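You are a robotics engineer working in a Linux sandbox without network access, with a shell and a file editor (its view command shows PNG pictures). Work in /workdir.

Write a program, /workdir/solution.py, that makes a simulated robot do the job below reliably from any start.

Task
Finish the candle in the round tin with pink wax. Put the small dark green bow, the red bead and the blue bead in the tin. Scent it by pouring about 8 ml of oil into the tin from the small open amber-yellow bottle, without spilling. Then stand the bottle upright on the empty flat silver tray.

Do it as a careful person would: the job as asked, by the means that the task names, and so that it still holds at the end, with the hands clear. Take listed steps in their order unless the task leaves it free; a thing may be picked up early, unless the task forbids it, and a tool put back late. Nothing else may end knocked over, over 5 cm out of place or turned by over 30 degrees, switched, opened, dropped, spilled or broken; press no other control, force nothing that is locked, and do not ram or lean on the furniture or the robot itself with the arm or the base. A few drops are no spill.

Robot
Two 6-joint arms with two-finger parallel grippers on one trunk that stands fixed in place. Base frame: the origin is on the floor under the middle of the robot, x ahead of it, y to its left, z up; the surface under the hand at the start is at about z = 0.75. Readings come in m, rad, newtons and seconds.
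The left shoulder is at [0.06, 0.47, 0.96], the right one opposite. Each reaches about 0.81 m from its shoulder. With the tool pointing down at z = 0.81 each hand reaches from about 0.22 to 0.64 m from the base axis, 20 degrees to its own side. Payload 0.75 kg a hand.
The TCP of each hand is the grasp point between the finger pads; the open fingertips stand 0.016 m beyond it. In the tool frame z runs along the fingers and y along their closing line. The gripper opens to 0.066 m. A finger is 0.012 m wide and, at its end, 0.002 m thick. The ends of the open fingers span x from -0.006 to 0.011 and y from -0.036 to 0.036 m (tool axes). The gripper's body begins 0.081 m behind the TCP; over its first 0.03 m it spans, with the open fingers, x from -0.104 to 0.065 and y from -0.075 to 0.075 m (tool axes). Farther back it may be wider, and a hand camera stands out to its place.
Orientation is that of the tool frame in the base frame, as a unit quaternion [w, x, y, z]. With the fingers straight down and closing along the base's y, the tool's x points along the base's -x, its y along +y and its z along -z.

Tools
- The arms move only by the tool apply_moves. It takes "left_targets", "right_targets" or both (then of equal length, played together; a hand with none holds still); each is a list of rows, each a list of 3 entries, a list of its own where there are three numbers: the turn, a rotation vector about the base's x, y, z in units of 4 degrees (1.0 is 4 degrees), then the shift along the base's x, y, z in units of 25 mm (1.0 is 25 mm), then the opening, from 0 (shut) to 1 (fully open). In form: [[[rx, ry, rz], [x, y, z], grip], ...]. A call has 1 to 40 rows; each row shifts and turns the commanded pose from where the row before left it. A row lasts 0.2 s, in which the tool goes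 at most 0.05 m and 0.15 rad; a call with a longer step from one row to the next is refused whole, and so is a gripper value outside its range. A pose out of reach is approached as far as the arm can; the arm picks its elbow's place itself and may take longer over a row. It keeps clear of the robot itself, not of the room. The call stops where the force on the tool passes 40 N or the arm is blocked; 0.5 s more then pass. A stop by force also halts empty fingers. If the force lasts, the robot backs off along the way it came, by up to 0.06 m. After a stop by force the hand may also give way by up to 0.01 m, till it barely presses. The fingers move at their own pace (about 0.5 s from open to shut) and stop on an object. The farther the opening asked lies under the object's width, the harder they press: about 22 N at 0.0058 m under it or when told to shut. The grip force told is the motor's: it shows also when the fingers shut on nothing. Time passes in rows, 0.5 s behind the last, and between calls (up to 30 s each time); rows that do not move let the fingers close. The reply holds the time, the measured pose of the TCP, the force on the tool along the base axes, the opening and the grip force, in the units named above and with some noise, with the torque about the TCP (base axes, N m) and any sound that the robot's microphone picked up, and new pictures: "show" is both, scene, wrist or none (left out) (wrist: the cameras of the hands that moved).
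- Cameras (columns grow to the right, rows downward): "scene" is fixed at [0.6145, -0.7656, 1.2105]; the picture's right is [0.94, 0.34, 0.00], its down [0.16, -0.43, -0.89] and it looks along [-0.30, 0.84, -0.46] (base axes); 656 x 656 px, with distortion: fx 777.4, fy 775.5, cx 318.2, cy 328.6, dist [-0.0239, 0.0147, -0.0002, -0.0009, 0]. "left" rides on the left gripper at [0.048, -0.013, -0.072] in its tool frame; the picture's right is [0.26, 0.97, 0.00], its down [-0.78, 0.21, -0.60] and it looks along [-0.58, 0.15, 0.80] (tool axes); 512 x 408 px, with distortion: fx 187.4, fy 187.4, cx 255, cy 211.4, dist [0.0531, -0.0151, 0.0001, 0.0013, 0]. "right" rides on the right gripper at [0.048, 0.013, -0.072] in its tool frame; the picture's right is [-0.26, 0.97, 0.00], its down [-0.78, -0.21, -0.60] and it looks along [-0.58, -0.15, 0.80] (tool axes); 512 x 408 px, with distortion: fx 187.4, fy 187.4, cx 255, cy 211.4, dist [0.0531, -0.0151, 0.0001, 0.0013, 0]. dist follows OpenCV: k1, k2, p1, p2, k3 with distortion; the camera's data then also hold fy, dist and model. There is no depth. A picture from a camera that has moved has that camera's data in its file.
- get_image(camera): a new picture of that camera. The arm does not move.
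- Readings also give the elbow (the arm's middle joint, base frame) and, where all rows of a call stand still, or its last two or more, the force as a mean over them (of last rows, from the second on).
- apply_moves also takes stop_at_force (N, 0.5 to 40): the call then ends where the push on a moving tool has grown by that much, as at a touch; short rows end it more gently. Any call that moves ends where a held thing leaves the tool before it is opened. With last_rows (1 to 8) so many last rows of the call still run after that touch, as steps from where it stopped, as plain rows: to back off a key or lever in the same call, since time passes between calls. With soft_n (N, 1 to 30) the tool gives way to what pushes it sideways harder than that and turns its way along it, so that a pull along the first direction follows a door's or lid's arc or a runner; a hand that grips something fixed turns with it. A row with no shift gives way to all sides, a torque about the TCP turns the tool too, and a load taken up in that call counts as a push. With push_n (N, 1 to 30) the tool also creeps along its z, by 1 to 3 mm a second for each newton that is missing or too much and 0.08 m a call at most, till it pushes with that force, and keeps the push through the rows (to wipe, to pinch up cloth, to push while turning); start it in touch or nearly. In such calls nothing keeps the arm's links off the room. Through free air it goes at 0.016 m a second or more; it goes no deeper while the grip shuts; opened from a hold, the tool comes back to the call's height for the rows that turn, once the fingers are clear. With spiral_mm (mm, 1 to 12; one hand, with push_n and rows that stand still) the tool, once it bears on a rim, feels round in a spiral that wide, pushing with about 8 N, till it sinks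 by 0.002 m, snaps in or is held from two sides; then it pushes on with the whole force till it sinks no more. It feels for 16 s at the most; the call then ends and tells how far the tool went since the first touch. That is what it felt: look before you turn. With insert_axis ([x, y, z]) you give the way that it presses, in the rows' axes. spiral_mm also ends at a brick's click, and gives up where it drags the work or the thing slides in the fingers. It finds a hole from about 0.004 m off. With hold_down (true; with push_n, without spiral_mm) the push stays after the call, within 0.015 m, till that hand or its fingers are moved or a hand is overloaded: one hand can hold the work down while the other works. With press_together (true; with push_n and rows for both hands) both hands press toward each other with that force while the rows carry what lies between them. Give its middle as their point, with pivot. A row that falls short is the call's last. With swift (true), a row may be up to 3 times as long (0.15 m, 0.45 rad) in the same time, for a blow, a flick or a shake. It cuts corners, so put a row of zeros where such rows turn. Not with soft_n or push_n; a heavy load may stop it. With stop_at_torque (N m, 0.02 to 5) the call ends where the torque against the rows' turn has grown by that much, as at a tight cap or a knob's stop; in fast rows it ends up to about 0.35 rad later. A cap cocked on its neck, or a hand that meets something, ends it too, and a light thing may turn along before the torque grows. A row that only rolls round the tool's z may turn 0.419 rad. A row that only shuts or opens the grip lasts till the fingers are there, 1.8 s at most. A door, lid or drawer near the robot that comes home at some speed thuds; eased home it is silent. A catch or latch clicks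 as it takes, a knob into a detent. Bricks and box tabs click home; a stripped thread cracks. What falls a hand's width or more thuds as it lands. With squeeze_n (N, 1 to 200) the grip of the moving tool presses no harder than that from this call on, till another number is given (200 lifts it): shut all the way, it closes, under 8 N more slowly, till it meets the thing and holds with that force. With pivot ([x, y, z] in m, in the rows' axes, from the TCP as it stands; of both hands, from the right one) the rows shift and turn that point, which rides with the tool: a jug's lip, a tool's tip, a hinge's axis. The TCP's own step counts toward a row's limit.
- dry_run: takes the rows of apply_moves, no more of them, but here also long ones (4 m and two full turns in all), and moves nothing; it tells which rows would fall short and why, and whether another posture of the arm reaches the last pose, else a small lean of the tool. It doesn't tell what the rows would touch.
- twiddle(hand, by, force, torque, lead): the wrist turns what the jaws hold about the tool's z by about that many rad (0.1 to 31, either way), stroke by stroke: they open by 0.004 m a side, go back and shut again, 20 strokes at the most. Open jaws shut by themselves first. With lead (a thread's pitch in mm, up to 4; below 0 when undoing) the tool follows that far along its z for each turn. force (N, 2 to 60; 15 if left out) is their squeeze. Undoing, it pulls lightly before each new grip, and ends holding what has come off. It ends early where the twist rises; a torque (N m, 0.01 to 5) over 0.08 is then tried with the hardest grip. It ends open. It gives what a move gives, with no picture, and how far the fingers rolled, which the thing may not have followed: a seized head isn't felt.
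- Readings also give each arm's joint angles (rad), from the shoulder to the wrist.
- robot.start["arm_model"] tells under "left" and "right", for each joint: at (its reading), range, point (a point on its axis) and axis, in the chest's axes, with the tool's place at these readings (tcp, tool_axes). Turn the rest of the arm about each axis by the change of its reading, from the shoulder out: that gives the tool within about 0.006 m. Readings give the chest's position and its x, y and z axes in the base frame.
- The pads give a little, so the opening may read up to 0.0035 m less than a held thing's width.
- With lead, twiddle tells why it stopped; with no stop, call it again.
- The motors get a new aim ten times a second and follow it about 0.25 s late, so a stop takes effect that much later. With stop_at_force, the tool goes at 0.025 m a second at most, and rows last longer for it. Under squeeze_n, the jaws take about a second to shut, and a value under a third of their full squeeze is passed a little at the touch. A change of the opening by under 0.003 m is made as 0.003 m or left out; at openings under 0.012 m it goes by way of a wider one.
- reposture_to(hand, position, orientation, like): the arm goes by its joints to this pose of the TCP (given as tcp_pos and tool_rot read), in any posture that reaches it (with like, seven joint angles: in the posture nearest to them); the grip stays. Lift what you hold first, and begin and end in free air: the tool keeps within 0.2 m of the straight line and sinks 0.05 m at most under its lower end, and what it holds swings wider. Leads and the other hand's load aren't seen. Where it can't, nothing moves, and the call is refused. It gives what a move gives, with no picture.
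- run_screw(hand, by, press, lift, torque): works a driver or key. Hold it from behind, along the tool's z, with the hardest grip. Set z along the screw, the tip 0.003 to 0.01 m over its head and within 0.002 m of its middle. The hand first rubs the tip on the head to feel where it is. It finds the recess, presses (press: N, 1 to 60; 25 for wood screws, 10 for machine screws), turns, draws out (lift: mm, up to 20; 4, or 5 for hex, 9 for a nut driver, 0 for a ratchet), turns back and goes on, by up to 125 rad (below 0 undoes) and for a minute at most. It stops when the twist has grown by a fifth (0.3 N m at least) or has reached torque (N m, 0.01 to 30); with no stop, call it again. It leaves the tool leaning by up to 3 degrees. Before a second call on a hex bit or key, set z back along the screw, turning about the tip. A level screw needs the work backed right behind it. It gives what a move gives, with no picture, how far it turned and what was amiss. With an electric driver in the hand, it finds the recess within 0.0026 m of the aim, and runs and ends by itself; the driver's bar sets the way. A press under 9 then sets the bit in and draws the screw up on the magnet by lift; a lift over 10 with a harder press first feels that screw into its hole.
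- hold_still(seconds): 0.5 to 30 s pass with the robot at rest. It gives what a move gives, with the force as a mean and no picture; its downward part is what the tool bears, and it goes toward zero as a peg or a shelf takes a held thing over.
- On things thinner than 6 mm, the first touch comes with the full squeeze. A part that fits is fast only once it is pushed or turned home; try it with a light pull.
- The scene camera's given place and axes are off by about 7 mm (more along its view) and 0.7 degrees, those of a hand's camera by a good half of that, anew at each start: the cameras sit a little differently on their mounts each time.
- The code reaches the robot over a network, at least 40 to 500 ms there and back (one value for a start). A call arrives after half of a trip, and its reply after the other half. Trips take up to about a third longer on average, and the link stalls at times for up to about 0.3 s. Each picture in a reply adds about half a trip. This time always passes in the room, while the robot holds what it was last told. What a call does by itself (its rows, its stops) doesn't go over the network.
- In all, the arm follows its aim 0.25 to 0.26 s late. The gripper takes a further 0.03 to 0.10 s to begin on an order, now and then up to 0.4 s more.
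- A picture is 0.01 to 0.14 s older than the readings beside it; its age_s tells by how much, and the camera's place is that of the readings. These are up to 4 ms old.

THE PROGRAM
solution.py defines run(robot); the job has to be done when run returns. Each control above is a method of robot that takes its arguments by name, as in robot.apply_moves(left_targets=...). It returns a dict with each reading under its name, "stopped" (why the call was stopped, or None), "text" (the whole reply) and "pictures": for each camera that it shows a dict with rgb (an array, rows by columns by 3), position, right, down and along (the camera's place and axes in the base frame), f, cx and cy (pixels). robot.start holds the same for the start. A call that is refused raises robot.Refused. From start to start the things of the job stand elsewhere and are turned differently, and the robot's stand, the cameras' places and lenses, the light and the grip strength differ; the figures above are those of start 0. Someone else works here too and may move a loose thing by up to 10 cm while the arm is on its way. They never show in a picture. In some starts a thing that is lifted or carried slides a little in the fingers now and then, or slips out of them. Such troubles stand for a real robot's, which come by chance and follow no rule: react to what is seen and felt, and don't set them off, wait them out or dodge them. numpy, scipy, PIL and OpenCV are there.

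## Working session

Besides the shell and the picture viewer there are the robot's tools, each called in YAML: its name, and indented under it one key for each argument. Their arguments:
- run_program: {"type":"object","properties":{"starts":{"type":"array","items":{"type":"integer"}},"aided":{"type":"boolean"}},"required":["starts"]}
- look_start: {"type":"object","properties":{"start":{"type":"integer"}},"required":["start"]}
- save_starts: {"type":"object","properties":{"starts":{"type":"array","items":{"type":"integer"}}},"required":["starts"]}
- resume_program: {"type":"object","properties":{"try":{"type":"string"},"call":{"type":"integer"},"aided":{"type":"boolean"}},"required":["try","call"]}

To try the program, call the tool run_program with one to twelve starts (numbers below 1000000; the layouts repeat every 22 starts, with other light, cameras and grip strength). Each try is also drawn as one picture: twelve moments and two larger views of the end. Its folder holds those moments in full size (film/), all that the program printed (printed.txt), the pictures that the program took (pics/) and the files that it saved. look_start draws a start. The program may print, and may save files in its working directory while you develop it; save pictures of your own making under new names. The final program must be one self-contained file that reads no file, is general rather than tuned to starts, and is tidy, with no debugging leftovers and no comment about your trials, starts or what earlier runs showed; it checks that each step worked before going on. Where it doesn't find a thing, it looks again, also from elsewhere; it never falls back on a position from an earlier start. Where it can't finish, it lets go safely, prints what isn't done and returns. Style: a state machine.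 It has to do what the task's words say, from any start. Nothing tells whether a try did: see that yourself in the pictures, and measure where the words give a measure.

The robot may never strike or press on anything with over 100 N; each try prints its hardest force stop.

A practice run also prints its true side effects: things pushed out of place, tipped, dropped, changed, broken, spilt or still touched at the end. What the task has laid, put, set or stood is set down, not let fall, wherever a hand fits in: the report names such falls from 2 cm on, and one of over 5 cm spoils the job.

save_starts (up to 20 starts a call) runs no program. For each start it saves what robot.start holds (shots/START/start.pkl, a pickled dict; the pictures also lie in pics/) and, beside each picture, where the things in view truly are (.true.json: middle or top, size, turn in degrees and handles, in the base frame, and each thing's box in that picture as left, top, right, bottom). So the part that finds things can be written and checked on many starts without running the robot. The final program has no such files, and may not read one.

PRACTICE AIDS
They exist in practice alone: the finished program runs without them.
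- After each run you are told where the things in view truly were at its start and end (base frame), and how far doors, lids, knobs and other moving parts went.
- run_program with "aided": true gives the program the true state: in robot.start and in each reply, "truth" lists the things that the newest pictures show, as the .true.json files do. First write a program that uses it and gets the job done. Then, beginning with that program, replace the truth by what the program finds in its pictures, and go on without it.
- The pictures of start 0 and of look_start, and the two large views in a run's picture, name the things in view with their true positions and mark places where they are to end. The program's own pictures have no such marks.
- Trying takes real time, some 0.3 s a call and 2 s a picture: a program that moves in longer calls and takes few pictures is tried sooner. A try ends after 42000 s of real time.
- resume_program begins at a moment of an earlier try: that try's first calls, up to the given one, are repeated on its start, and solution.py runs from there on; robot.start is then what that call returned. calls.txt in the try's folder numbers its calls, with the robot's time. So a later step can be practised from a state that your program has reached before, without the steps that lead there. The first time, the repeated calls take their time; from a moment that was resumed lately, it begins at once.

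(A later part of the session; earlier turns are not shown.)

run_program:
  starts: [44,45,46,48,49,50,56,58,59,62,63,64]
  aided: true

```text
start 44: the program ran to its end; ended at 173 s after 100 calls; force stops 0; side effects: spilled 9 ml or g; something was spilt; picture: runs/018_start44/film.png
truly, at the start (base frame, m): green resin bow middle [0.487, -0.269, 0.752], turned -42.0 degrees; candle tin middle [0.537, -0.193, 0.763], turned 66.0 degrees; red glass bead middle [0.297, -0.093, 0.757], turned 19.0 degrees; blue glass bead middle [0.529, -0.322, 0.757], turned 5.0 degrees; yellow fragrance oil bottle middle [0.405, -0.031, 0.783], turned -56.0 degrees; cooling tray middle [0.412, 0.181, 0.756], turned 101.0 degrees; yellow fragrance oil bottle cap middle [0.36, -0.09, 0.757], turned -90.0 degrees; white glass bead middle [0.48, -0.31, 0.757], turned -90.0 degrees; hot plate dial middle [0.625, -0.021, 0.778], turned to 0.0 degrees (shut 0.0, open 243.0); steel stirring spoon middle [0.678, 0.011, 0.858], turned 28.0 degrees; steel melting pot middle [0.669, 0.029, 0.85], turned -97.0 degrees; hot plate middle [0.71, 0.016, 0.785], turned -91.0 degrees; blue socket button middle [0.676, 0.242, 0.781], slid to -0.0 (shut 0.0, open 0.003); tweezers leaf middle [0.655, -0.4, 0.755], turned to -0.0 degrees (shut 6.0, open 0.0); steel tweezers middle [0.668, -0.408, 0.754], turned 1.0 degrees; hot plate plug middle [0.712, 0.22, 0.791], turned -95.0 degrees
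truly, at the end (base frame, m): green resin bow middle [0.487, -0.269, 0.752], turned -42.0 degrees; candle tin middle [0.537, -0.193, 0.763], turned 66.0 degrees; red glass bead middle [0.297, -0.093, 0.757], turned 19.0 degrees; blue glass bead middle [0.529, -0.322, 0.757], turned 5.0 degrees; yellow fragrance oil bottle middle [0.408, -0.053, 0.783], turned -55.0 degrees; cooling tray middle [0.412, 0.181, 0.756], turned 101.0 degrees; yellow fragrance oil bottle cap middle [0.36, -0.09, 0.757], turned -90.0 degrees; hot plate dial middle [0.625, -0.021, 0.778], turned to 0.0 degrees (shut 0.0, open 243.0); steel stirring spoon middle [0.678, 0.011, 0.858], turned 28.0 degrees; steel melting pot middle [0.669, 0.029, 0.85], turned -97.0 degrees; hot plate middle [0.71, 0.016, 0.785], turned -91.0 degrees; white glass bead middle [0.48, -0.31, 0.757], turned -90.0 degrees; steel tweezers middle [0.668, -0.408, 0.754], turned 1.0 degrees; tweezers leaf middle [0.655, -0.4, 0.755], turned to -0.0 degrees (shut 6.0, open 0.0)
truly, parts that move: hot plate dial turns from 0 (shut) to 243 (open) degrees: 0 at the start, 0 to 0 on the way, 0 at the end; blue socket button slides from 0 (shut) to 3 (open) mm: -0 at the start, -0 to -0 on the way, -0 at the end; tweezers leaf turns from 6 (shut) to 0 (open) degrees: -0 at the start, -0 to -0 on the way, -0 at the end; yellow socket button slides from 0 (shut) to 3 (open) mm: -0 at the start, -0 to -0 on the way, -0 at the end; green socket button slides from 0 (shut) to 3 (open) mm: -0 at the start, -0 to -0 on the way, -0 at the end; red socket button slides from 0 (shut) to 3 (open) mm: -0 at the start, -0 to -0 on the way, -0 at the end; orange socket button slides from 0 (shut) to 3 (open) mm: -0 at the start, -0 to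 -0 on the way, -0 at the end
keeps [6.8, 1.6]
full 10.66 left [4.55 6.17 5.44]
not done: 6.1 ml of 9 ml of oil are poured
not done: the bottle does not stand on the tray

start 45: the program ran to its end; ended at 178 s after 95 calls; force stops 0; side effects: spilled 6 ml or g; something was spilt; picture: runs/018_start45/film.png
truly, at the start (base frame, m): green resin bow middle [0.308, -0.226, 0.752], turned -97.0 degrees; candle tin middle [0.439, -0.115, 0.763], turned -49.0 degrees; red glass bead middle [0.271, -0.083, 0.757], turned -59.0 degrees; blue glass bead middle [0.535, -0.297, 0.757], turned -37.0 degrees; yellow fragrance oil bottle middle [0.479, -0.001, 0.783], turned -95.0 degrees; cooling tray middle [0.344, 0.247, 0.756], turned 39.0 degrees; yellow fragrance oil bottle cap middle [0.36, -0.04, 0.757], turned -90.0 degrees; white glass bead middle [0.48, -0.26, 0.757], turned -90.0 degrees; tweezers leaf middle [0.655, -0.35, 0.755], turned to -0.0 degrees (shut 6.0, open 0.0); steel tweezers middle [0.668, -0.358, 0.754], turned 1.0 degrees; hot plate dial middle [0.625, 0.029, 0.778], turned to 0.0 degrees (shut 0.0, open 243.0); steel stirring spoon middle [0.678, 0.061, 0.858], turned 28.0 degrees; curled wax shaving middle [0.703, -0.383, 0.751], turned -67.0 degrees; curled wax shaving middle [0.709, -0.374, 0.751], turned -42.0 degrees; curled wax shaving middle [0.716, -0.383, 0.751], turned 55.0 degrees; curled wax shaving middle [0.724, -0.323, 0.751], turned 78.0 degrees
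truly, at the end (base frame, m): green resin bow middle [0.308, -0.226, 0.752], turned -97.0 degrees; candle tin middle [0.439, -0.115, 0.763], turned -49.0 degrees; red glass bead middle [0.271, -0.083, 0.757], turned -59.0 degrees; blue glass bead middle [0.535, -0.297, 0.757], turned -37.0 degrees; yellow fragrance oil bottle middle [0.404, 0.074, 0.783], turned -78.0 degrees; cooling tray middle [0.344, 0.247, 0.756], turned 39.0 degrees; yellow fragrance oil bottle cap middle [0.36, -0.04, 0.757], turned -90.0 degrees; hot plate dial middle [0.625, 0.029, 0.778], turned to 0.0 degrees (shut 0.0, open 243.0); steel stirring spoon middle [0.678, 0.061, 0.858], turned 28.0 degrees; steel melting pot middle [0.669, 0.079, 0.85], turned -97.0 degrees; white glass bead middle [0.48, -0.26, 0.757], turned -90.0 degrees; hot plate middle [0.71, 0.066, 0.785], turned -91.0 degrees; blue socket button middle [0.676, 0.292, 0.781], slid to -0.0 (shut 0.0, open 0.003); steel tweezers middle [0.668, -0.358, 0.754], turned 1.0 degrees; tweezers leaf middle [0.655, -0.35, 0.755], turned to -0.0 degrees (shut 6.0, open 0.0)
truly, parts that move: tweezers leaf turns from 6 (shut) to 0 (open) degrees: -0 at the start, -0 to -0 on the way, -0 at the end; hot plate dial turns from 0 (shut) to 243 (open) degrees: 0 at the start, 0 to 0 on the way, 0 at the end; red socket button slides from 0 (shut) to 3 (open) mm: -0 at the start, -0 to -0 on the way, -0 at the end; orange socket button slides from 0 (shut) to 3 (open) mm: -0 at the start, -0 to -0 on the way, -0 at the end; blue socket button slides from 0 (shut) to 3 (open) mm: -0 at the start, -0 to -0 on the way, -0 at the end; yellow socket button slides from 0 (shut) to 3 (open) mm: -0 at the start, -0 to -0 on the way, -0 at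 the end; green socket button slides from 0 (shut) to 3 (open) mm: -0 at the start, -0 to -0 on the way, -0 at the end
keeps [6.8, 3.6]
full 10.79 left [5.29 5.38 5.4 ]
not done: 5.5 ml of 7 ml of oil are poured
not done: the bottle does not stand on the tray

start 46: the program ran to its end; ended at 173 s after 91 calls; force stops 0; side effects: spilled 4 ml or g; something was spilt; picture: runs/018_start46/film.png
truly, at the start (base frame, m): green resin bow middle [0.415, -0.301, 0.752], turned 45.0 degrees; candle tin middle [0.548, -0.047, 0.763], turned 115.0 degrees; red glass bead middle [0.336, -0.193, 0.757], turned 175.0 degrees; blue glass bead middle [0.415, -0.23, 0.757], turned -61.0 degrees; yellow fragrance oil bottle middle [0.482, 0.035, 0.783], turned 92.0 degrees; cooling tray middle [0.411, 0.208, 0.756], turned 174.0 degrees; yellow fragrance oil bottle cap middle [0.36, -0.04, 0.757], turned -90.0 degrees; white glass bead middle [0.48, -0.26, 0.757], turned -90.0 degrees; hot plate dial middle [0.625, 0.029, 0.778], turned to 0.0 degrees (shut 0.0, open 243.0); steel stirring spoon middle [0.678, 0.061, 0.858], turned 28.0 degrees; steel melting pot middle [0.669, 0.079, 0.85], turned -97.0 degrees; tweezers leaf middle [0.655, -0.349, 0.755], turned to -0.0 degrees (shut 6.0, open 0.0); steel tweezers middle [0.668, -0.358, 0.754], turned 1.0 degrees; hot plate middle [0.71, 0.066, 0.785], turned -91.0 degrees
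truly, at the end (base frame, m): green resin bow middle [0.415, -0.301, 0.752], turned 45.0 degrees; candle tin middle [0.548, -0.047, 0.763], turned 115.0 degrees; red glass bead middle [0.336, -0.193, 0.757], turned 175.0 degrees; blue glass bead middle [0.415, -0.23, 0.757], turned -61.0 degrees; yellow fragrance oil bottle middle [0.404, -0.085, 0.783], turned 61.0 degrees; cooling tray middle [0.411, 0.208, 0.756], turned 174.0 degrees; yellow fragrance oil bottle cap middle [0.36, -0.04, 0.757], turned -90.0 degrees; white glass bead middle [0.48, -0.26, 0.757], turned -90.0 degrees; hot plate dial middle [0.625, 0.029, 0.778], turned to 0.0 degrees (shut 0.0, open 243.0); steel stirring spoon middle [0.678, 0.061, 0.858], turned 28.0 degrees; steel melting pot middle [0.669, 0.079, 0.85], turned -97.0 degrees; hot plate middle [0.71, 0.066, 0.785], turned -91.0 degrees; tweezers leaf middle [0.655, -0.349, 0.755], turned to -0.0 degrees (shut 6.0, open 0.0); steel tweezers middle [0.668, -0.358, 0.754], turned 1.0 degrees
truly, parts that move: hot plate dial turns from 0 (shut) to 243 (open) degrees: 0 at the start, 0 to 0 on the way, 0 at the end; tweezers leaf turns from 6 (shut) to 0 (open) degrees: -0 at the start, -0 to -0 on the way, -0 at the end; blue socket button slides from 0 (shut) to 3 (open) mm: -0 at the start, -0 to -0 on the way, -0 at the end; yellow socket button slides from 0 (shut) to 3 (open) mm: -0 at the start, -0 to -0 on the way, -0 at the end; green socket button slides from 0 (shut) to 3 (open) mm: -0 at the start, -0 to -0 on the way, -0 at the end
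keeps [6.8, 4.8]
full 10.80 left [6.14 5.88 5.61]
not done: 4.7 ml of 6 ml of oil are poured
not done: the bottle does not stand on the tray

start 48: the program crashed; ended at 176 s after 78 calls; force stops 0; side effects: none; picture: runs/018_start48/film.png
truly, at the start (base frame, m): green resin bow middle [0.447, -0.082, 0.752], turned 16.0 degrees; candle tin middle [0.546, -0.047, 0.763], turned 22.0 degrees; red glass bead middle [0.305, -0.153, 0.757], turned -64.0 degrees; blue glass bead middle [0.455, -0.299, 0.757], turned -159.0 degrees; yellow fragrance oil bottle middle [0.568, 0.037, 0.783], turned 78.0 degrees; cooling tray middle [0.298, 0.219, 0.756], turned 6.0 degrees; yellow fragrance oil bottle cap middle [0.36, -0.04, 0.757], turned -90.0 degrees; white glass bead middle [0.48, -0.26, 0.757], turned -90.0 degrees; hot plate dial middle [0.625, 0.029, 0.778], turned to 0.0 degrees (shut 0.0, open 243.0); steel stirring spoon middle [0.678, 0.061, 0.858], turned 28.0 degrees; steel melting pot middle [0.669, 0.079, 0.85], turned -97.0 degrees; hot plate middle [0.71, 0.066, 0.785], turned -91.0 degrees
truly, at the end (base frame, m): green resin bow middle [0.447, -0.082, 0.752], turned 16.0 degrees; candle tin middle [0.546, -0.047, 0.763], turned 22.0 degrees; red glass bead middle [0.305, -0.153, 0.757], turned -64.0 degrees; blue glass bead middle [0.455, -0.299, 0.757], turned -159.0 degrees; yellow fragrance oil bottle middle [0.568, 0.037, 0.783], turned 78.0 degrees; cooling tray middle [0.298, 0.219, 0.756], turned 6.0 degrees; white glass bead middle [0.48, -0.26, 0.757], turned -90.0 degrees; steel tweezers middle [0.668, -0.358, 0.754], turned 1.0 degrees; tweezers leaf middle [0.655, -0.35, 0.755], turned to -0.0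 degrees (shut 6.0, open 0.0)
truly, parts that move: hot plate dial turns from 0 (shut) to 243 (open) degrees: 0 at the start, 0 to 0 on the way, 0 at the end; tweezers leaf turns from 6 (shut) to 0 (open) degrees: -0 at the start, -0 to -0 on the way, -0 at the end; blue socket button slides from 0 (shut) to 3 (open) mm: -0 at the start, -0 to -0 on the way, -0 at the end; yellow socket button slides from 0 (shut) to 3 (open) mm: -0 at the start, -0 to -0 on the way, -0 at the end; green socket button slides from 0 (shut) to 3 (open) mm: -0 at the start, -0 to -0 on the way, -0 at the end; red socket button slides from 0 (shut) to 3 (open) mm: -0 at the start, -0 to -0 on the way, -0 at the end
keeps [6]
approach: the bottle is out of reach
Traceback (most recent call last):
  File "solution.py", line 67, in run
    patch(job);job.run()
               ~~~~~~~^^
  File "/workdir/dev/sol.py", line 1041, in run
    state = state()
  File "/workdir/dev/sol.py", line 1249, in survey
    if name in room.in_tin or self.locate(name, views) and length(room.places[name] - room.places[TIN]) > TIN_RADIUS:
                                                                                      ~~~~~~~~~~~^^^^^
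KeyError: 'tin'

start 49: the program ran to its end; ended at 174 s after 90 calls; force stops 0; side effects: none; picture: runs/018_start49/film.png
truly, at the start (base frame, m): green resin bow middle [0.361, -0.268, 0.752], turned 87.0 degrees; candle tin middle [0.556, -0.106, 0.763], turned -174.0 degrees; red glass bead middle [0.356, -0.132, 0.757], turned 132.0 degrees; blue glass bead middle [0.493, -0.222, 0.757], turned 57.0 degrees; yellow fragrance oil bottle middle [0.572, -0.011, 0.783], turned 4.0 degrees; cooling tray middle [0.349, 0.225, 0.756], turned -46.0 degrees; yellow fragrance oil bottle cap middle [0.36, -0.09, 0.757], turned -90.0 degrees; white glass bead middle [0.48, -0.31, 0.757], turned -90.0 degrees; tweezers leaf middle [0.655, -0.399, 0.755], turned to -0.0 degrees (shut 6.0, open 0.0); steel tweezers middle [0.668, -0.408, 0.754], turned 1.0 degrees; hot plate dial middle [0.625, -0.021, 0.778], turned to 0.0 degrees (shut 0.0, open 243.0)
truly, at the end (base frame, m): green resin bow middle [0.361, -0.268, 0.752], turned 87.0 degrees; candle tin middle [0.556, -0.106, 0.763], turned -174.0 degrees; red glass bead middle [0.356, -0.132, 0.757], turned 132.0 degrees; blue glass bead middle [0.493, -0.222, 0.757], turned 57.0 degrees; yellow fragrance oil bottle middle [0.468, -0.021, 0.783], turned 33.0 degrees; cooling tray middle [0.349, 0.225, 0.756], turned -46.0 degrees; yellow fragrance oil bottle cap middle [0.36, -0.09, 0.757], turned -90.0 degrees; hot plate dial middle [0.625, -0.021, 0.778], turned to 0.0 degrees (shut 0.0, open 243.0); white glass bead middle [0.48, -0.31, 0.757], turned -90.0 degrees; steel stirring spoon middle [0.678, 0.011, 0.858], turned 28.0 degrees; steel melting pot middle [0.669,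 0.029, 0.85], turned -97.0 degrees; hot plate middle [0.71, 0.016, 0.785], turned -91.0 degrees; tweezers leaf middle [0.655, -0.399, 0.755], turned to -0.0 degrees (shut 6.0, open 0.0); hot plate plug middle [0.712, 0.22, 0.791], turned -95.0 degrees; glue gun plug middle [0.613, 0.483, 0.757], turned -70.0 degrees
truly, parts that move: tweezers leaf turns from 6 (shut) to 0 (open) degrees: -0 at the start, -0 to -0 on the way, -0 at the end; hot plate dial turns from 0 (shut) to 243 (open) degrees: 0 at the start, 0 to 0 on the way, 0 at the end; blue socket button slides from 0 (shut) to 3 (open) mm: -0 at the start, -0 to -0 on the way, -0 at the end; yellow socket button slides from 0 (shut) to 3 (open) mm: -0 at the start, -0 to -0 on the way, -0 at the end; green socket button slides from 0 (shut) to 3 (open) mm: -0 at the start, -0 to -0 on the way, -0 at the end; red socket button slides from 0 (shut) to 3 (open) mm: -0 at the start, -0 to -0 on the way, -0 at the end; kitchen scale tare button slides from 0 (shut) to 2 (open) mm: -0 at the start, -0 to -0 on the way, -0 at the end
keeps [6.8, 4.2]
full 10.78 left [4.43 4.47 4.57]
not done: 6.3 ml of 7 ml of oil are poured
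not done: the bottle does not stand on the tray

start 50: the program ran to its end; ended at 189 s after 101 calls; force stops 0; side effects: spilled 8 ml or g; something was spilt; picture: runs/018_start50/film.png
truly, at the start (base frame, m): green resin bow middle [0.411, -0.176, 0.752], turned -172.0 degrees; candle tin middle [0.365, -0.1, 0.763], turned -33.0 degrees; red glass bead middle [0.254, -0.218, 0.757], turned -68.0 degrees; blue glass bead middle [0.525, -0.046, 0.757], turned -84.0 degrees; yellow fragrance oil bottle middle [0.383, 0.077, 0.783], turned -18.0 degrees; cooling tray middle [0.358, 0.286, 0.756], turned -3.0 degrees; yellow fragrance oil bottle cap middle [0.31, 0.01, 0.757], turned -90.0 degrees; white glass bead middle [0.43, -0.21, 0.757], turned -90.0 degrees; hot plate dial middle [0.575, 0.079, 0.778], turned to 0.0 degrees (shut 0.0, open 243.0); steel stirring spoon middle [0.628, 0.111, 0.858], turned 28.0 degrees; steel melting pot middle [0.619, 0.129, 0.85], turned -97.0 degrees
truly, at the end (base frame, m): green resin bow middle [0.411, -0.176, 0.752], turned -172.0 degrees; candle tin middle [0.365, -0.1, 0.763], turned -33.0 degrees; red glass bead middle [0.254, -0.218, 0.757], turned -68.0 degrees; blue glass bead middle [0.525, -0.046, 0.757], turned -84.0 degrees; yellow fragrance oil bottle middle [0.439, 0.106, 0.783], turned 1.0 degrees; cooling tray middle [0.358, 0.286, 0.756], turned -3.0 degrees; yellow fragrance oil bottle cap middle [0.31, 0.01, 0.757], turned -90.0 degrees; hot plate dial middle [0.575, 0.079, 0.778], turned to 0.0 degrees (shut 0.0, open 243.0); steel stirring spoon middle [0.628, 0.111, 0.858], turned 28.0 degrees; steel melting pot middle [0.619, 0.129, 0.85], turned -97.0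 degrees; hot plate middle [0.66, 0.116, 0.785], turned -91.0 degrees; white glass bead middle [0.43, -0.21, 0.757], turned -90.0 degrees; blue socket button middle [0.626, 0.342, 0.781], slid to -0.0 (shut 0.0, open 0.003); hot plate plug middle [0.662, 0.32, 0.791], turned -95.0 degrees; yellow socket button middle [0.631, 0.399, 0.781], slid to -0.0 (shut 0.0, open 0.003); steel tweezers middle [0.618, -0.308, 0.754], turned 1.0 degrees
truly, parts that move: hot plate dial turns from 0 (shut) to 243 (open) degrees: 0 at the start, 0 to 0 on the way, 0 at the end; tweezers leaf turns from 6 (shut) to 0 (open) degrees: -0 at the start, -0 to -0 on the way, -0 at the end; blue socket button slides from 0 (shut) to 3 (open) mm: -0 at the start, -0 to -0 on the way, -0 at the end; yellow socket button slides from 0 (shut) to 3 (open) mm: -0 at the start, -0 to -0 on the way, -0 at the end; green socket button slides from 0 (shut) to 3 (open) mm: -0 at the start, -0 to -0 on the way, -0 at the end; red socket button slides from 0 (shut) to 3 (open) mm: -0 at the start, -0 to -0 on the way, -0 at the end; orange socket button slides from 0 (shut) to 3 (open) mm: -0 at the start, -0 to -0 on the way, -0 at the end
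keeps [7.5, 5, 3.3]
full 10.80 left [4.55 3.07 3.05]
not done: 6.2 ml of 8 ml of oil are poured
not done: the bottle does not stand on the tray

start 56: the program ran to its end; ended at 211 s after 100 calls; force stops 0; side effects: spilled 8 ml or g; something was spilt; picture: runs/018_start56/film.png
truly, at the start (base frame, m): green resin bow middle [0.509, -0.351, 0.752], turned 69.0 degrees; candle tin middle [0.574, -0.16, 0.763], turned -108.0 degrees; red glass bead middle [0.272, -0.158, 0.757], turned -11.0 degrees; blue glass bead middle [0.409, -0.151, 0.757], turned 113.0 degrees; yellow fragrance oil bottle middle [0.564, -0.011, 0.783], turned -120.0 degrees; cooling tray middle [0.476, 0.197, 0.756], turned 98.0 degrees; white glass bead middle [0.48, -0.31, 0.757], turned -90.0 degrees; yellow fragrance oil bottle cap middle [0.36, -0.09, 0.757], turned -90.0 degrees; tweezers leaf middle [0.655, -0.4, 0.755], turned to -0.0 degrees (shut 6.0, open 0.0); steel tweezers middle [0.668, -0.408, 0.754], turned 1.0 degrees; hot plate dial middle [0.625, -0.021, 0.778], turned to 0.0 degrees (shut 0.0, open 243.0); steel stirring spoon middle [0.678, 0.011, 0.858], turned 28.0 degrees
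truly, at the end (base frame, m): green resin bow middle [0.509, -0.351, 0.752], turned 69.0 degrees; candle tin middle [0.574, -0.16, 0.763], turned -108.0 degrees; red glass bead middle [0.272, -0.158, 0.757], turned -11.0 degrees; blue glass bead middle [0.409, -0.151, 0.757], turned 113.0 degrees; yellow fragrance oil bottle middle [0.528, -0.084, 0.783], turned -105.0 degrees; cooling tray middle [0.476, 0.197, 0.756], turned 98.0 degrees; hot plate dial middle [0.625, -0.021, 0.778], turned to 0.0 degrees (shut 0.0, open 243.0); yellow fragrance oil bottle cap middle [0.36, -0.09, 0.757], turned -90.0 degrees; white glass bead middle [0.48, -0.31, 0.757], turned -90.0 degrees; steel stirring spoon middle [0.678, 0.011, 0.858], turned 28.0 degrees; steel melting pot middle [0.669, 0.029, 0.85], turned -97.0 degrees; hot plate middle [0.71, 0.016, 0.785], turned -91.0 degrees; silicone heart mould middle [0.806, -0.204, 0.766], turned -86.0 degrees; tweezers leaf middle [0.655, -0.4, 0.755], turned to -0.0 degrees (shut 6.0, open 0.0); steel tweezers middle [0.668, -0.408, 0.754], turned 1.0 degrees; hot plate plug middle [0.712, 0.22, 0.791], turned -95.0 degrees
truly, parts that move: tweezers leaf turns from 6 (shut) to 0 (open) degrees: -0 at the start, -0 to -0 on the way, -0 at the end; hot plate dial turns from 0 (shut) to 243 (open) degrees: 0 at the start, 0 to 0 on the way, 0 at the end; blue socket button slides from 0 (shut) to 3 (open) mm: -0 at the start, -0 to -0 on the way, -0 at the end; green socket button slides from 0 (shut) to 3 (open) mm: -0 at the start, -0 to -0 on the way, -0 at the end; red socket button slides from 0 (shut) to 3 (open) mm: -0 at the start, -0 to -0 on the way, -0 at the end; yellow socket button slides from 0 (shut) to 3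 (open) mm: -0 at the start, -0 to -0 on the way, -0 at the end; kitchen scale tare button slides from 0 (shut) to 2 (open) mm: -0 at the start, -0 to -0 on the way, -0 at the end
keeps [6.8, 3.0]
full 10.69 left [3.59 3.62 3.61]
not done: 7.1 ml of 8 ml of oil are poured
not done: the bottle does not stand on the tray

start 58: the program ran to its end; ended at 154 s after 81 calls; force stops 0; side effects: none; picture: runs/018_start58/film.png
truly, at the start (base frame, m): green resin bow middle [0.468, -0.261, 0.752], turned -14.0 degrees; candle tin middle [0.441, -0.149, 0.763], turned -92.0 degrees; red glass bead middle [0.281, -0.143, 0.757], turned 143.0 degrees; blue glass bead middle [0.567, -0.284, 0.757], turned 98.0 degrees; yellow fragrance oil bottle middle [0.33, -0.015, 0.783], turned -35.0 degrees; cooling tray middle [0.463, 0.155, 0.756], turned 92.0 degrees; yellow fragrance oil bottle cap middle [0.36, -0.09, 0.757], turned -90.0 degrees; white glass bead middle [0.48, -0.31, 0.757], turned -90.0 degrees; hot plate dial middle [0.625, -0.021, 0.778], turned to 0.0 degrees (shut 0.0, open 243.0); steel stirring spoon middle [0.678, 0.011, 0.858], turned 28.0 degrees; steel melting pot middle [0.669, 0.029, 0.85], turned -97.0 degrees; hot plate middle [0.71, 0.016, 0.785], turned -91.0 degrees; tweezers leaf middle [0.655, -0.4, 0.755], turned to -0.0 degrees (shut 6.0, open 0.0); steel tweezers middle [0.668, -0.408, 0.754], turned 1.0 degrees
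truly, at the end (base frame, m): green resin bow middle [0.468, -0.261, 0.752], turned -14.0 degrees; candle tin middle [0.441, -0.149, 0.763], turned -92.0 degrees; red glass bead middle [0.281, -0.143, 0.757], turned 143.0 degrees; blue glass bead middle [0.567, -0.284, 0.757], turned 98.0 degrees; yellow fragrance oil bottle middle [0.307, -0.02, 0.783], turned -32.0 degrees; cooling tray middle [0.463, 0.155, 0.756], turned 92.0 degrees; yellow fragrance oil bottle cap middle [0.36, -0.09, 0.757], turned -90.0 degrees; hot plate dial middle [0.625, -0.021, 0.778], turned to 0.0 degrees (shut 0.0, open 243.0); white glass bead middle [0.48, -0.31, 0.757], turned -90.0 degrees; steel stirring spoon middle [0.678, 0.011, 0.858], turned 28.0 degrees; steel melting pot middle [0.669, 0.029, 0.85], turned -97.0 degrees; hot plate middle [0.71, 0.016, 0.785], turned -91.0 degrees; blue socket button middle [0.676, 0.242, 0.781], slid to -0.0 (shut 0.0, open 0.003); hot plate plug middle [0.712, 0.22, 0.791], turned -95.0 degrees; steel tweezers middle [0.668, -0.408, 0.754], turned 1.0 degrees; tweezers leaf middle [0.655, -0.4, 0.755], turned to -0.0 degrees (shut 6.0, open 0.0)
truly, parts that move: hot plate dial turns from 0 (shut) to 243 (open) degrees: 0 at the start, 0 to 0 on the way, 0 at the end; tweezers leaf turns from 6 (shut) to 0 (open) degrees: -0 at the start, -0 to -0 on the way, -0 at the end; blue socket button slides from 0 (shut) to 3 (open) mm: -0 at the start, -0 to -0 on the way, -0 at the end; yellow socket button slides from 0 (shut) to 3 (open) mm: -0 at the start, -0 to -0 on the way, -0 at the end; green socket button slides from 0 (shut) to 3 (open) mm: -0 at the start, -0 to -0 on the way, -0 at the end; red socket button slides from 0 (shut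) to 3 (open) mm: -0 at the start, -0 to -0 on the way, -0 at the end
keeps [8]
full 10.84 left [9.82 9.75 9.73]
not done: 1.0 ml of 6 ml of oil are poured
not done: the bottle does not stand on the tray

start 59: the program ran to its end; ended at 198 s after 97 calls; force stops 0; side effects: spilled 6 ml or g; something was spilt; picture: runs/018_start59/film.png
truly, at the start (base frame, m): green resin bow middle [0.619, -0.225, 0.752], turned -50.0 degrees; candle tin middle [0.492, -0.105, 0.763], turned -52.0 degrees; red glass bead middle [0.371, -0.1, 0.757], turned -115.0 degrees; blue glass bead middle [0.61, -0.129, 0.757], turned 148.0 degrees; yellow fragrance oil bottle middle [0.57, 0.089, 0.783], turned -44.0 degrees; cooling tray middle [0.39, 0.119, 0.756], turned 3.0 degrees; yellow fragrance oil bottle cap middle [0.41, -0.04, 0.757], turned -90.0 degrees; white glass bead middle [0.53, -0.26, 0.757], turned -90.0 degrees; hot plate dial middle [0.675, 0.029, 0.778], turned to 0.0 degrees (shut 0.0, open 243.0); steel stirring spoon middle [0.728, 0.061, 0.858], turned 28.0 degrees; steel melting pot middle [0.719, 0.079, 0.85], turned -97.0 degrees
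truly, at the end (base frame, m): green resin bow middle [0.619, -0.225, 0.752], turned -50.0 degrees; candle tin middle [0.492, -0.105, 0.763], turned -52.0 degrees; red glass bead middle [0.371, -0.1, 0.757], turned -115.0 degrees; blue glass bead middle [0.61, -0.129, 0.757], turned 148.0 degrees; yellow fragrance oil bottle middle [0.602, 0.233, 0.783], turned -111.0 degrees; cooling tray middle [0.39, 0.119, 0.756], turned 3.0 degrees; hot plate plug middle [0.762, 0.27, 0.791], turned -95.0 degrees; power strip middle [0.754, 0.408, 0.765], turned -95.0 degrees; steel stirring spoon middle [0.728, 0.061, 0.858], turned 28.0 degrees; steel melting pot middle [0.719, 0.079, 0.85], turned -97.0 degrees; hot plate dial middle [0.675, 0.029, 0.778], turned to 0.0 degrees (shut 0.0, open 243.0); hot plate middle [0.76, 0.066, 0.785], turned -91.0 degrees; hot plate cord middle [0.876, 0.226, 0.765]; yellow fragrance oil bottle cap middle [0.41, -0.04, 0.757], turned -90.0 degrees; white glass bead middle [0.53, -0.26, 0.757], turned -90.0 degrees; orange paintbrush middle [0.936, 0.059, 0.848], turned -99.0 degrees
truly, parts that move: hot plate dial turns from 0 (shut) to 243 (open) degrees: 0 at the start, 0 to 0 on the way, 0 at the end; blue socket button slides from 0 (shut) to 3 (open) mm: -0 at the start, -0 to -0 on the way, -0 at the end; yellow socket button slides from 0 (shut) to 3 (open) mm: -0 at the start, -0 to -0 on the way, -0 at the end; green socket button slides from 0 (shut) to 3 (open) mm: -0 at the start, -0 to -0 on the way, -0 at the end; tweezers leaf turns from 6 (shut) to 0 (open) degrees: -0 at the start, -0 to -0 on the way, -0 at the end
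keeps [6.8, 3.9]
full 10.87 left [5.36 5.39 5.39]
not done: 5.5 ml of 7 ml of oil are poured
not done: the bottle does not stand on the tray

start 62: the program ran to its end; ended at 167 s after 91 calls; force stops 0; side effects: spilled 7 ml or g; something was spilt; picture: runs/018_start62/film.png
truly, at the start (base frame, m): green resin bow middle [0.376, -0.289, 0.752], turned 40.0 degrees; candle tin middle [0.542, -0.12, 0.763], turned -38.0 degrees; red glass bead middle [0.254, -0.19, 0.757], turned 42.0 degrees; blue glass bead middle [0.402, -0.149, 0.757], turned -180.0 degrees; yellow fragrance oil bottle middle [0.442, 0.042, 0.783], turned 41.0 degrees; cooling tray middle [0.457, 0.197, 0.756], turned 56.0 degrees; white glass bead middle [0.48, -0.26, 0.757], turned -90.0 degrees; yellow fragrance oil bottle cap middle [0.36, -0.04, 0.757], turned -90.0 degrees; tweezers leaf middle [0.655, -0.349, 0.755], turned to -0.0 degrees (shut 6.0, open 0.0); steel tweezers middle [0.668, -0.358, 0.754], turned 1.0 degrees; hot plate dial middle [0.625, 0.029, 0.778], turned to 0.0 degrees (shut 0.0, open 243.0); steel stirring spoon middle [0.678, 0.061, 0.858], turned 28.0 degrees
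truly, at the end (base frame, m): green resin bow middle [0.376, -0.289, 0.752], turned 40.0 degrees; candle tin middle [0.542, -0.12, 0.763], turned -38.0 degrees; red glass bead middle [0.254, -0.19, 0.757], turned 42.0 degrees; blue glass bead middle [0.402, -0.149, 0.757], turned -180.0 degrees; yellow fragrance oil bottle middle [0.401, 0.04, 0.783], turned 39.0 degrees; cooling tray middle [0.457, 0.197, 0.756], turned 56.0 degrees; yellow fragrance oil bottle cap middle [0.36, -0.04, 0.757], turned -90.0 degrees; hot plate dial middle [0.625, 0.029, 0.778], turned to 0.0 degrees (shut 0.0, open 243.0); white glass bead middle [0.48, -0.26, 0.757], turned -90.0 degrees; steel melting pot middle [0.669, 0.079, 0.85], turned -97.0 degrees; hot plate middle [0.71, 0.066, 0.785], turned -91.0 degrees; blue socket button middle [0.676, 0.292, 0.781], slid to -0.0 (shut 0.0, open 0.003); hot plate plug middle [0.712, 0.27, 0.791], turned -95.0 degrees; steel tweezers middle [0.668, -0.358, 0.754], turned 1.0 degrees; tweezers leaf middle [0.655, -0.349, 0.755], turned to -0.0 degrees (shut 6.0, open 0.0)
truly, parts that move: tweezers leaf turns from 6 (shut) to 0 (open) degrees: -0 at the start, -0 to -0 on the way, -0 at the end; hot plate dial turns from 0 (shut) to 243 (open) degrees: 0 at the start, 0 to 0 on the way, 0 at the end; blue socket button slides from 0 (shut) to 3 (open) mm: -0 at the start, -0 to -0 on the way, -0 at the end; yellow socket button slides from 0 (shut) to 3 (open) mm: -0 at the start, -0 to -0 on the way, -0 at the end; green socket button slides from 0 (shut) to 3 (open) mm: -0 at the start, -0 to -0 on the way, -0 at the end
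keeps [6.8, 3.2]
full 10.64 left [4.27 4.19 4.11]
not done: 6.4 ml of 8 ml of oil are poured
not done: the bottle does not stand on the tray

start 63: the program ran to its end; ended at 202 s after 95 calls; force stops 0; side effects: spilled 8 ml or g; something was spilt; picture: runs/018_start63/film.png
truly, at the start (base frame, m): green resin bow middle [0.453, -0.216, 0.752], turned -25.0 degrees; candle tin middle [0.523, -0.135, 0.763], turned -20.0 degrees; red glass bead middle [0.384, -0.238, 0.757], turned -16.0 degrees; blue glass bead middle [0.612, -0.324, 0.757], turned -40.0 degrees; yellow fragrance oil bottle middle [0.494, -0.043, 0.783], turned 32.0 degrees; cooling tray middle [0.37, 0.274, 0.756], turned 125.0 degrees; yellow fragrance oil bottle cap middle [0.36, -0.09, 0.757], turned -90.0 degrees; hot plate dial middle [0.625, -0.021, 0.778], turned to 0.0 degrees (shut 0.0, open 243.0); white glass bead middle [0.48, -0.31, 0.757], turned -90.0 degrees; steel stirring spoon middle [0.678, 0.011, 0.858], turned 28.0 degrees; steel melting pot middle [0.669, 0.029, 0.85], turned -97.0 degrees; hot plate middle [0.71, 0.016, 0.785], turned -91.0 degrees; tweezers leaf middle [0.655, -0.4, 0.755], turned to -0.0 degrees (shut 6.0, open 0.0); steel tweezers middle [0.668, -0.408, 0.754], turned 1.0 degrees; blue socket button middle [0.676, 0.242, 0.781], slid to -0.0 (shut 0.0, open 0.003); hot plate plug middle [0.712, 0.22, 0.791], turned -95.0 degrees
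truly, at the end (base frame, m): green resin bow middle [0.453, -0.216, 0.752], turned -25.0 degrees; candle tin middle [0.523, -0.135, 0.763], turned -20.0 degrees; red glass bead middle [0.384, -0.238, 0.757], turned -16.0 degrees; blue glass bead middle [0.612, -0.324, 0.757], turned -40.0 degrees; yellow fragrance oil bottle middle [0.504, 0.104, 0.783], turned 62.0 degrees; cooling tray middle [0.37, 0.274, 0.756], turned 125.0 degrees; yellow fragrance oil bottle cap middle [0.36, -0.09, 0.757], turned -90.0 degrees; hot plate dial middle [0.625, -0.021, 0.778], turned to 0.0 degrees (shut 0.0, open 243.0); steel stirring spoon middle [0.678, 0.011, 0.858], turned 28.0 degrees; blue socket button middle [0.676, 0.242, 0.781], slid to -0.0 (shut 0.0, open 0.003); steel melting pot middle [0.669, 0.029, 0.85], turned -97.0 degrees; hot plate middle [0.71, 0.016, 0.785], turned -91.0 degrees; hot plate plug middle [0.712, 0.22, 0.791], turned -95.0 degrees; yellow socket button middle [0.681, 0.299, 0.781], slid to -0.0 (shut 0.0, open 0.003); white glass bead middle [0.48, -0.31, 0.757], turned -90.0 degrees; green socket button middle [0.685, 0.354, 0.781], slid to -0.0 (shut 0.0, open 0.003)
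truly, parts that move: hot plate dial turns from 0 (shut) to 243 (open) degrees: 0 at the start, 0 to 0 on the way, 0 at the end; tweezers leaf turns from 6 (shut) to 0 (open) degrees: -0 at the start, -0 to -0 on the way, -0 at the end; blue socket button slides from 0 (shut) to 3 (open) mm: -0 at the start, -0 to -0 on the way, -0 at the end; green socket button slides from 0 (shut) to 3 (open) mm: -0 at the start, -0 to -0 on the way, -0 at the end; yellow socket button slides from 0 (shut) to 3 (open) mm: -0 at the start, -0 to -0 on the way, -0 at the end; red socket button slides from 0 (shut) to 3 (open) mm: -0 at the start, -0 to -0 on the way, -0 at the end; orange socket button slides from 0 (shut) to 3 (open) mm: -0 at the start, -0 to -0 on the way, -0 at the end; kitchen scale tare button slides from 0 (shut) to 2 (open) mm: -0 at the start, -0 to -0 on the way, -0 at the end
keeps [6.8, 2.3]
full 10.92 left [3.37 3.3  3.36]
not done: 7.6 ml of 9 ml of oil are poured
not done: the bottle does not stand on the tray

start 64: the program ran to its end; ended at 175 s after 92 calls; force stops 0; side effects: spilled 8 ml or g; something was spilt; picture: runs/018_start64/film.png
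truly, at the start (base frame, m): green resin bow middle [0.534, -0.217, 0.752], turned 160.0 degrees; candle tin middle [0.516, -0.06, 0.763], turned 149.0 degrees; red glass bead middle [0.342, -0.239, 0.757], turned 46.0 degrees; blue glass bead middle [0.602, -0.198, 0.757], turned 117.0 degrees; yellow fragrance oil bottle middle [0.526, 0.041, 0.783], turned -99.0 degrees; cooling tray middle [0.473, 0.316, 0.756], turned 42.0 degrees; yellow fragrance oil bottle cap middle [0.41, -0.04, 0.757], turned -90.0 degrees; white glass bead middle [0.53, -0.26, 0.757], turned -90.0 degrees
truly, at the end (base frame, m): green resin bow middle [0.534, -0.217, 0.752], turned 160.0 degrees; candle tin middle [0.516, -0.06, 0.763], turned 149.0 degrees; red glass bead middle [0.342, -0.239, 0.757], turned 46.0 degrees; blue glass bead middle [0.602, -0.198, 0.757], turned 117.0 degrees; yellow fragrance oil bottle middle [0.407, 0.14, 0.783], turned -63.0 degrees; cooling tray middle [0.473, 0.316, 0.756], turned 42.0 degrees; yellow fragrance oil bottle cap middle [0.41, -0.04, 0.757], turned -90.0 degrees; hot plate dial middle [0.675, 0.029, 0.778], turned to 0.0 degrees (shut 0.0, open 243.0); white glass bead middle [0.53, -0.26, 0.757], turned -90.0 degrees; steel stirring spoon middle [0.728, 0.061, 0.858], turned 28.0 degrees; steel melting pot middle [0.719, 0.079, 0.85], turned -97.0 degrees; blue socket button middle [0.726, 0.292, 0.781], slid to -0.0 (shut 0.0, open 0.003); hot plate middle [0.76, 0.066, 0.785], turned -91.0 degrees; hot plate plug middle [0.762, 0.27, 0.791], turned -95.0 degrees; yellow socket button middle [0.731, 0.349, 0.781], slid to -0.0 (shut 0.0, open 0.003)
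truly, parts that move: blue socket button slides from 0 (shut) to 3 (open) mm: -0 at the start, -0 to -0 on the way, -0 at the end; yellow socket button slides from 0 (shut) to 3 (open) mm: -0 at the start, -0 to -0 on the way, -0 at the end; hot plate dial turns from 0 (shut) to 243 (open) degrees: 0 at the start, 0 to 0 on the way, 0 at the end; green socket button slides from 0 (shut) to 3 (open) mm: -0 at the start, -0 to -0 on the way, -0 at the end; tweezers leaf turns from 6 (shut) to 0 (open) degrees: -0 at the start, -0 to -0 on the way, -0 at the end
keeps [6.8, 2.7]
full 10.91 left [3.11 3.35 3.38]
not done: 7.8 ml of 8 ml of oil are poured
not done: the bottle does not stand on the tray
```

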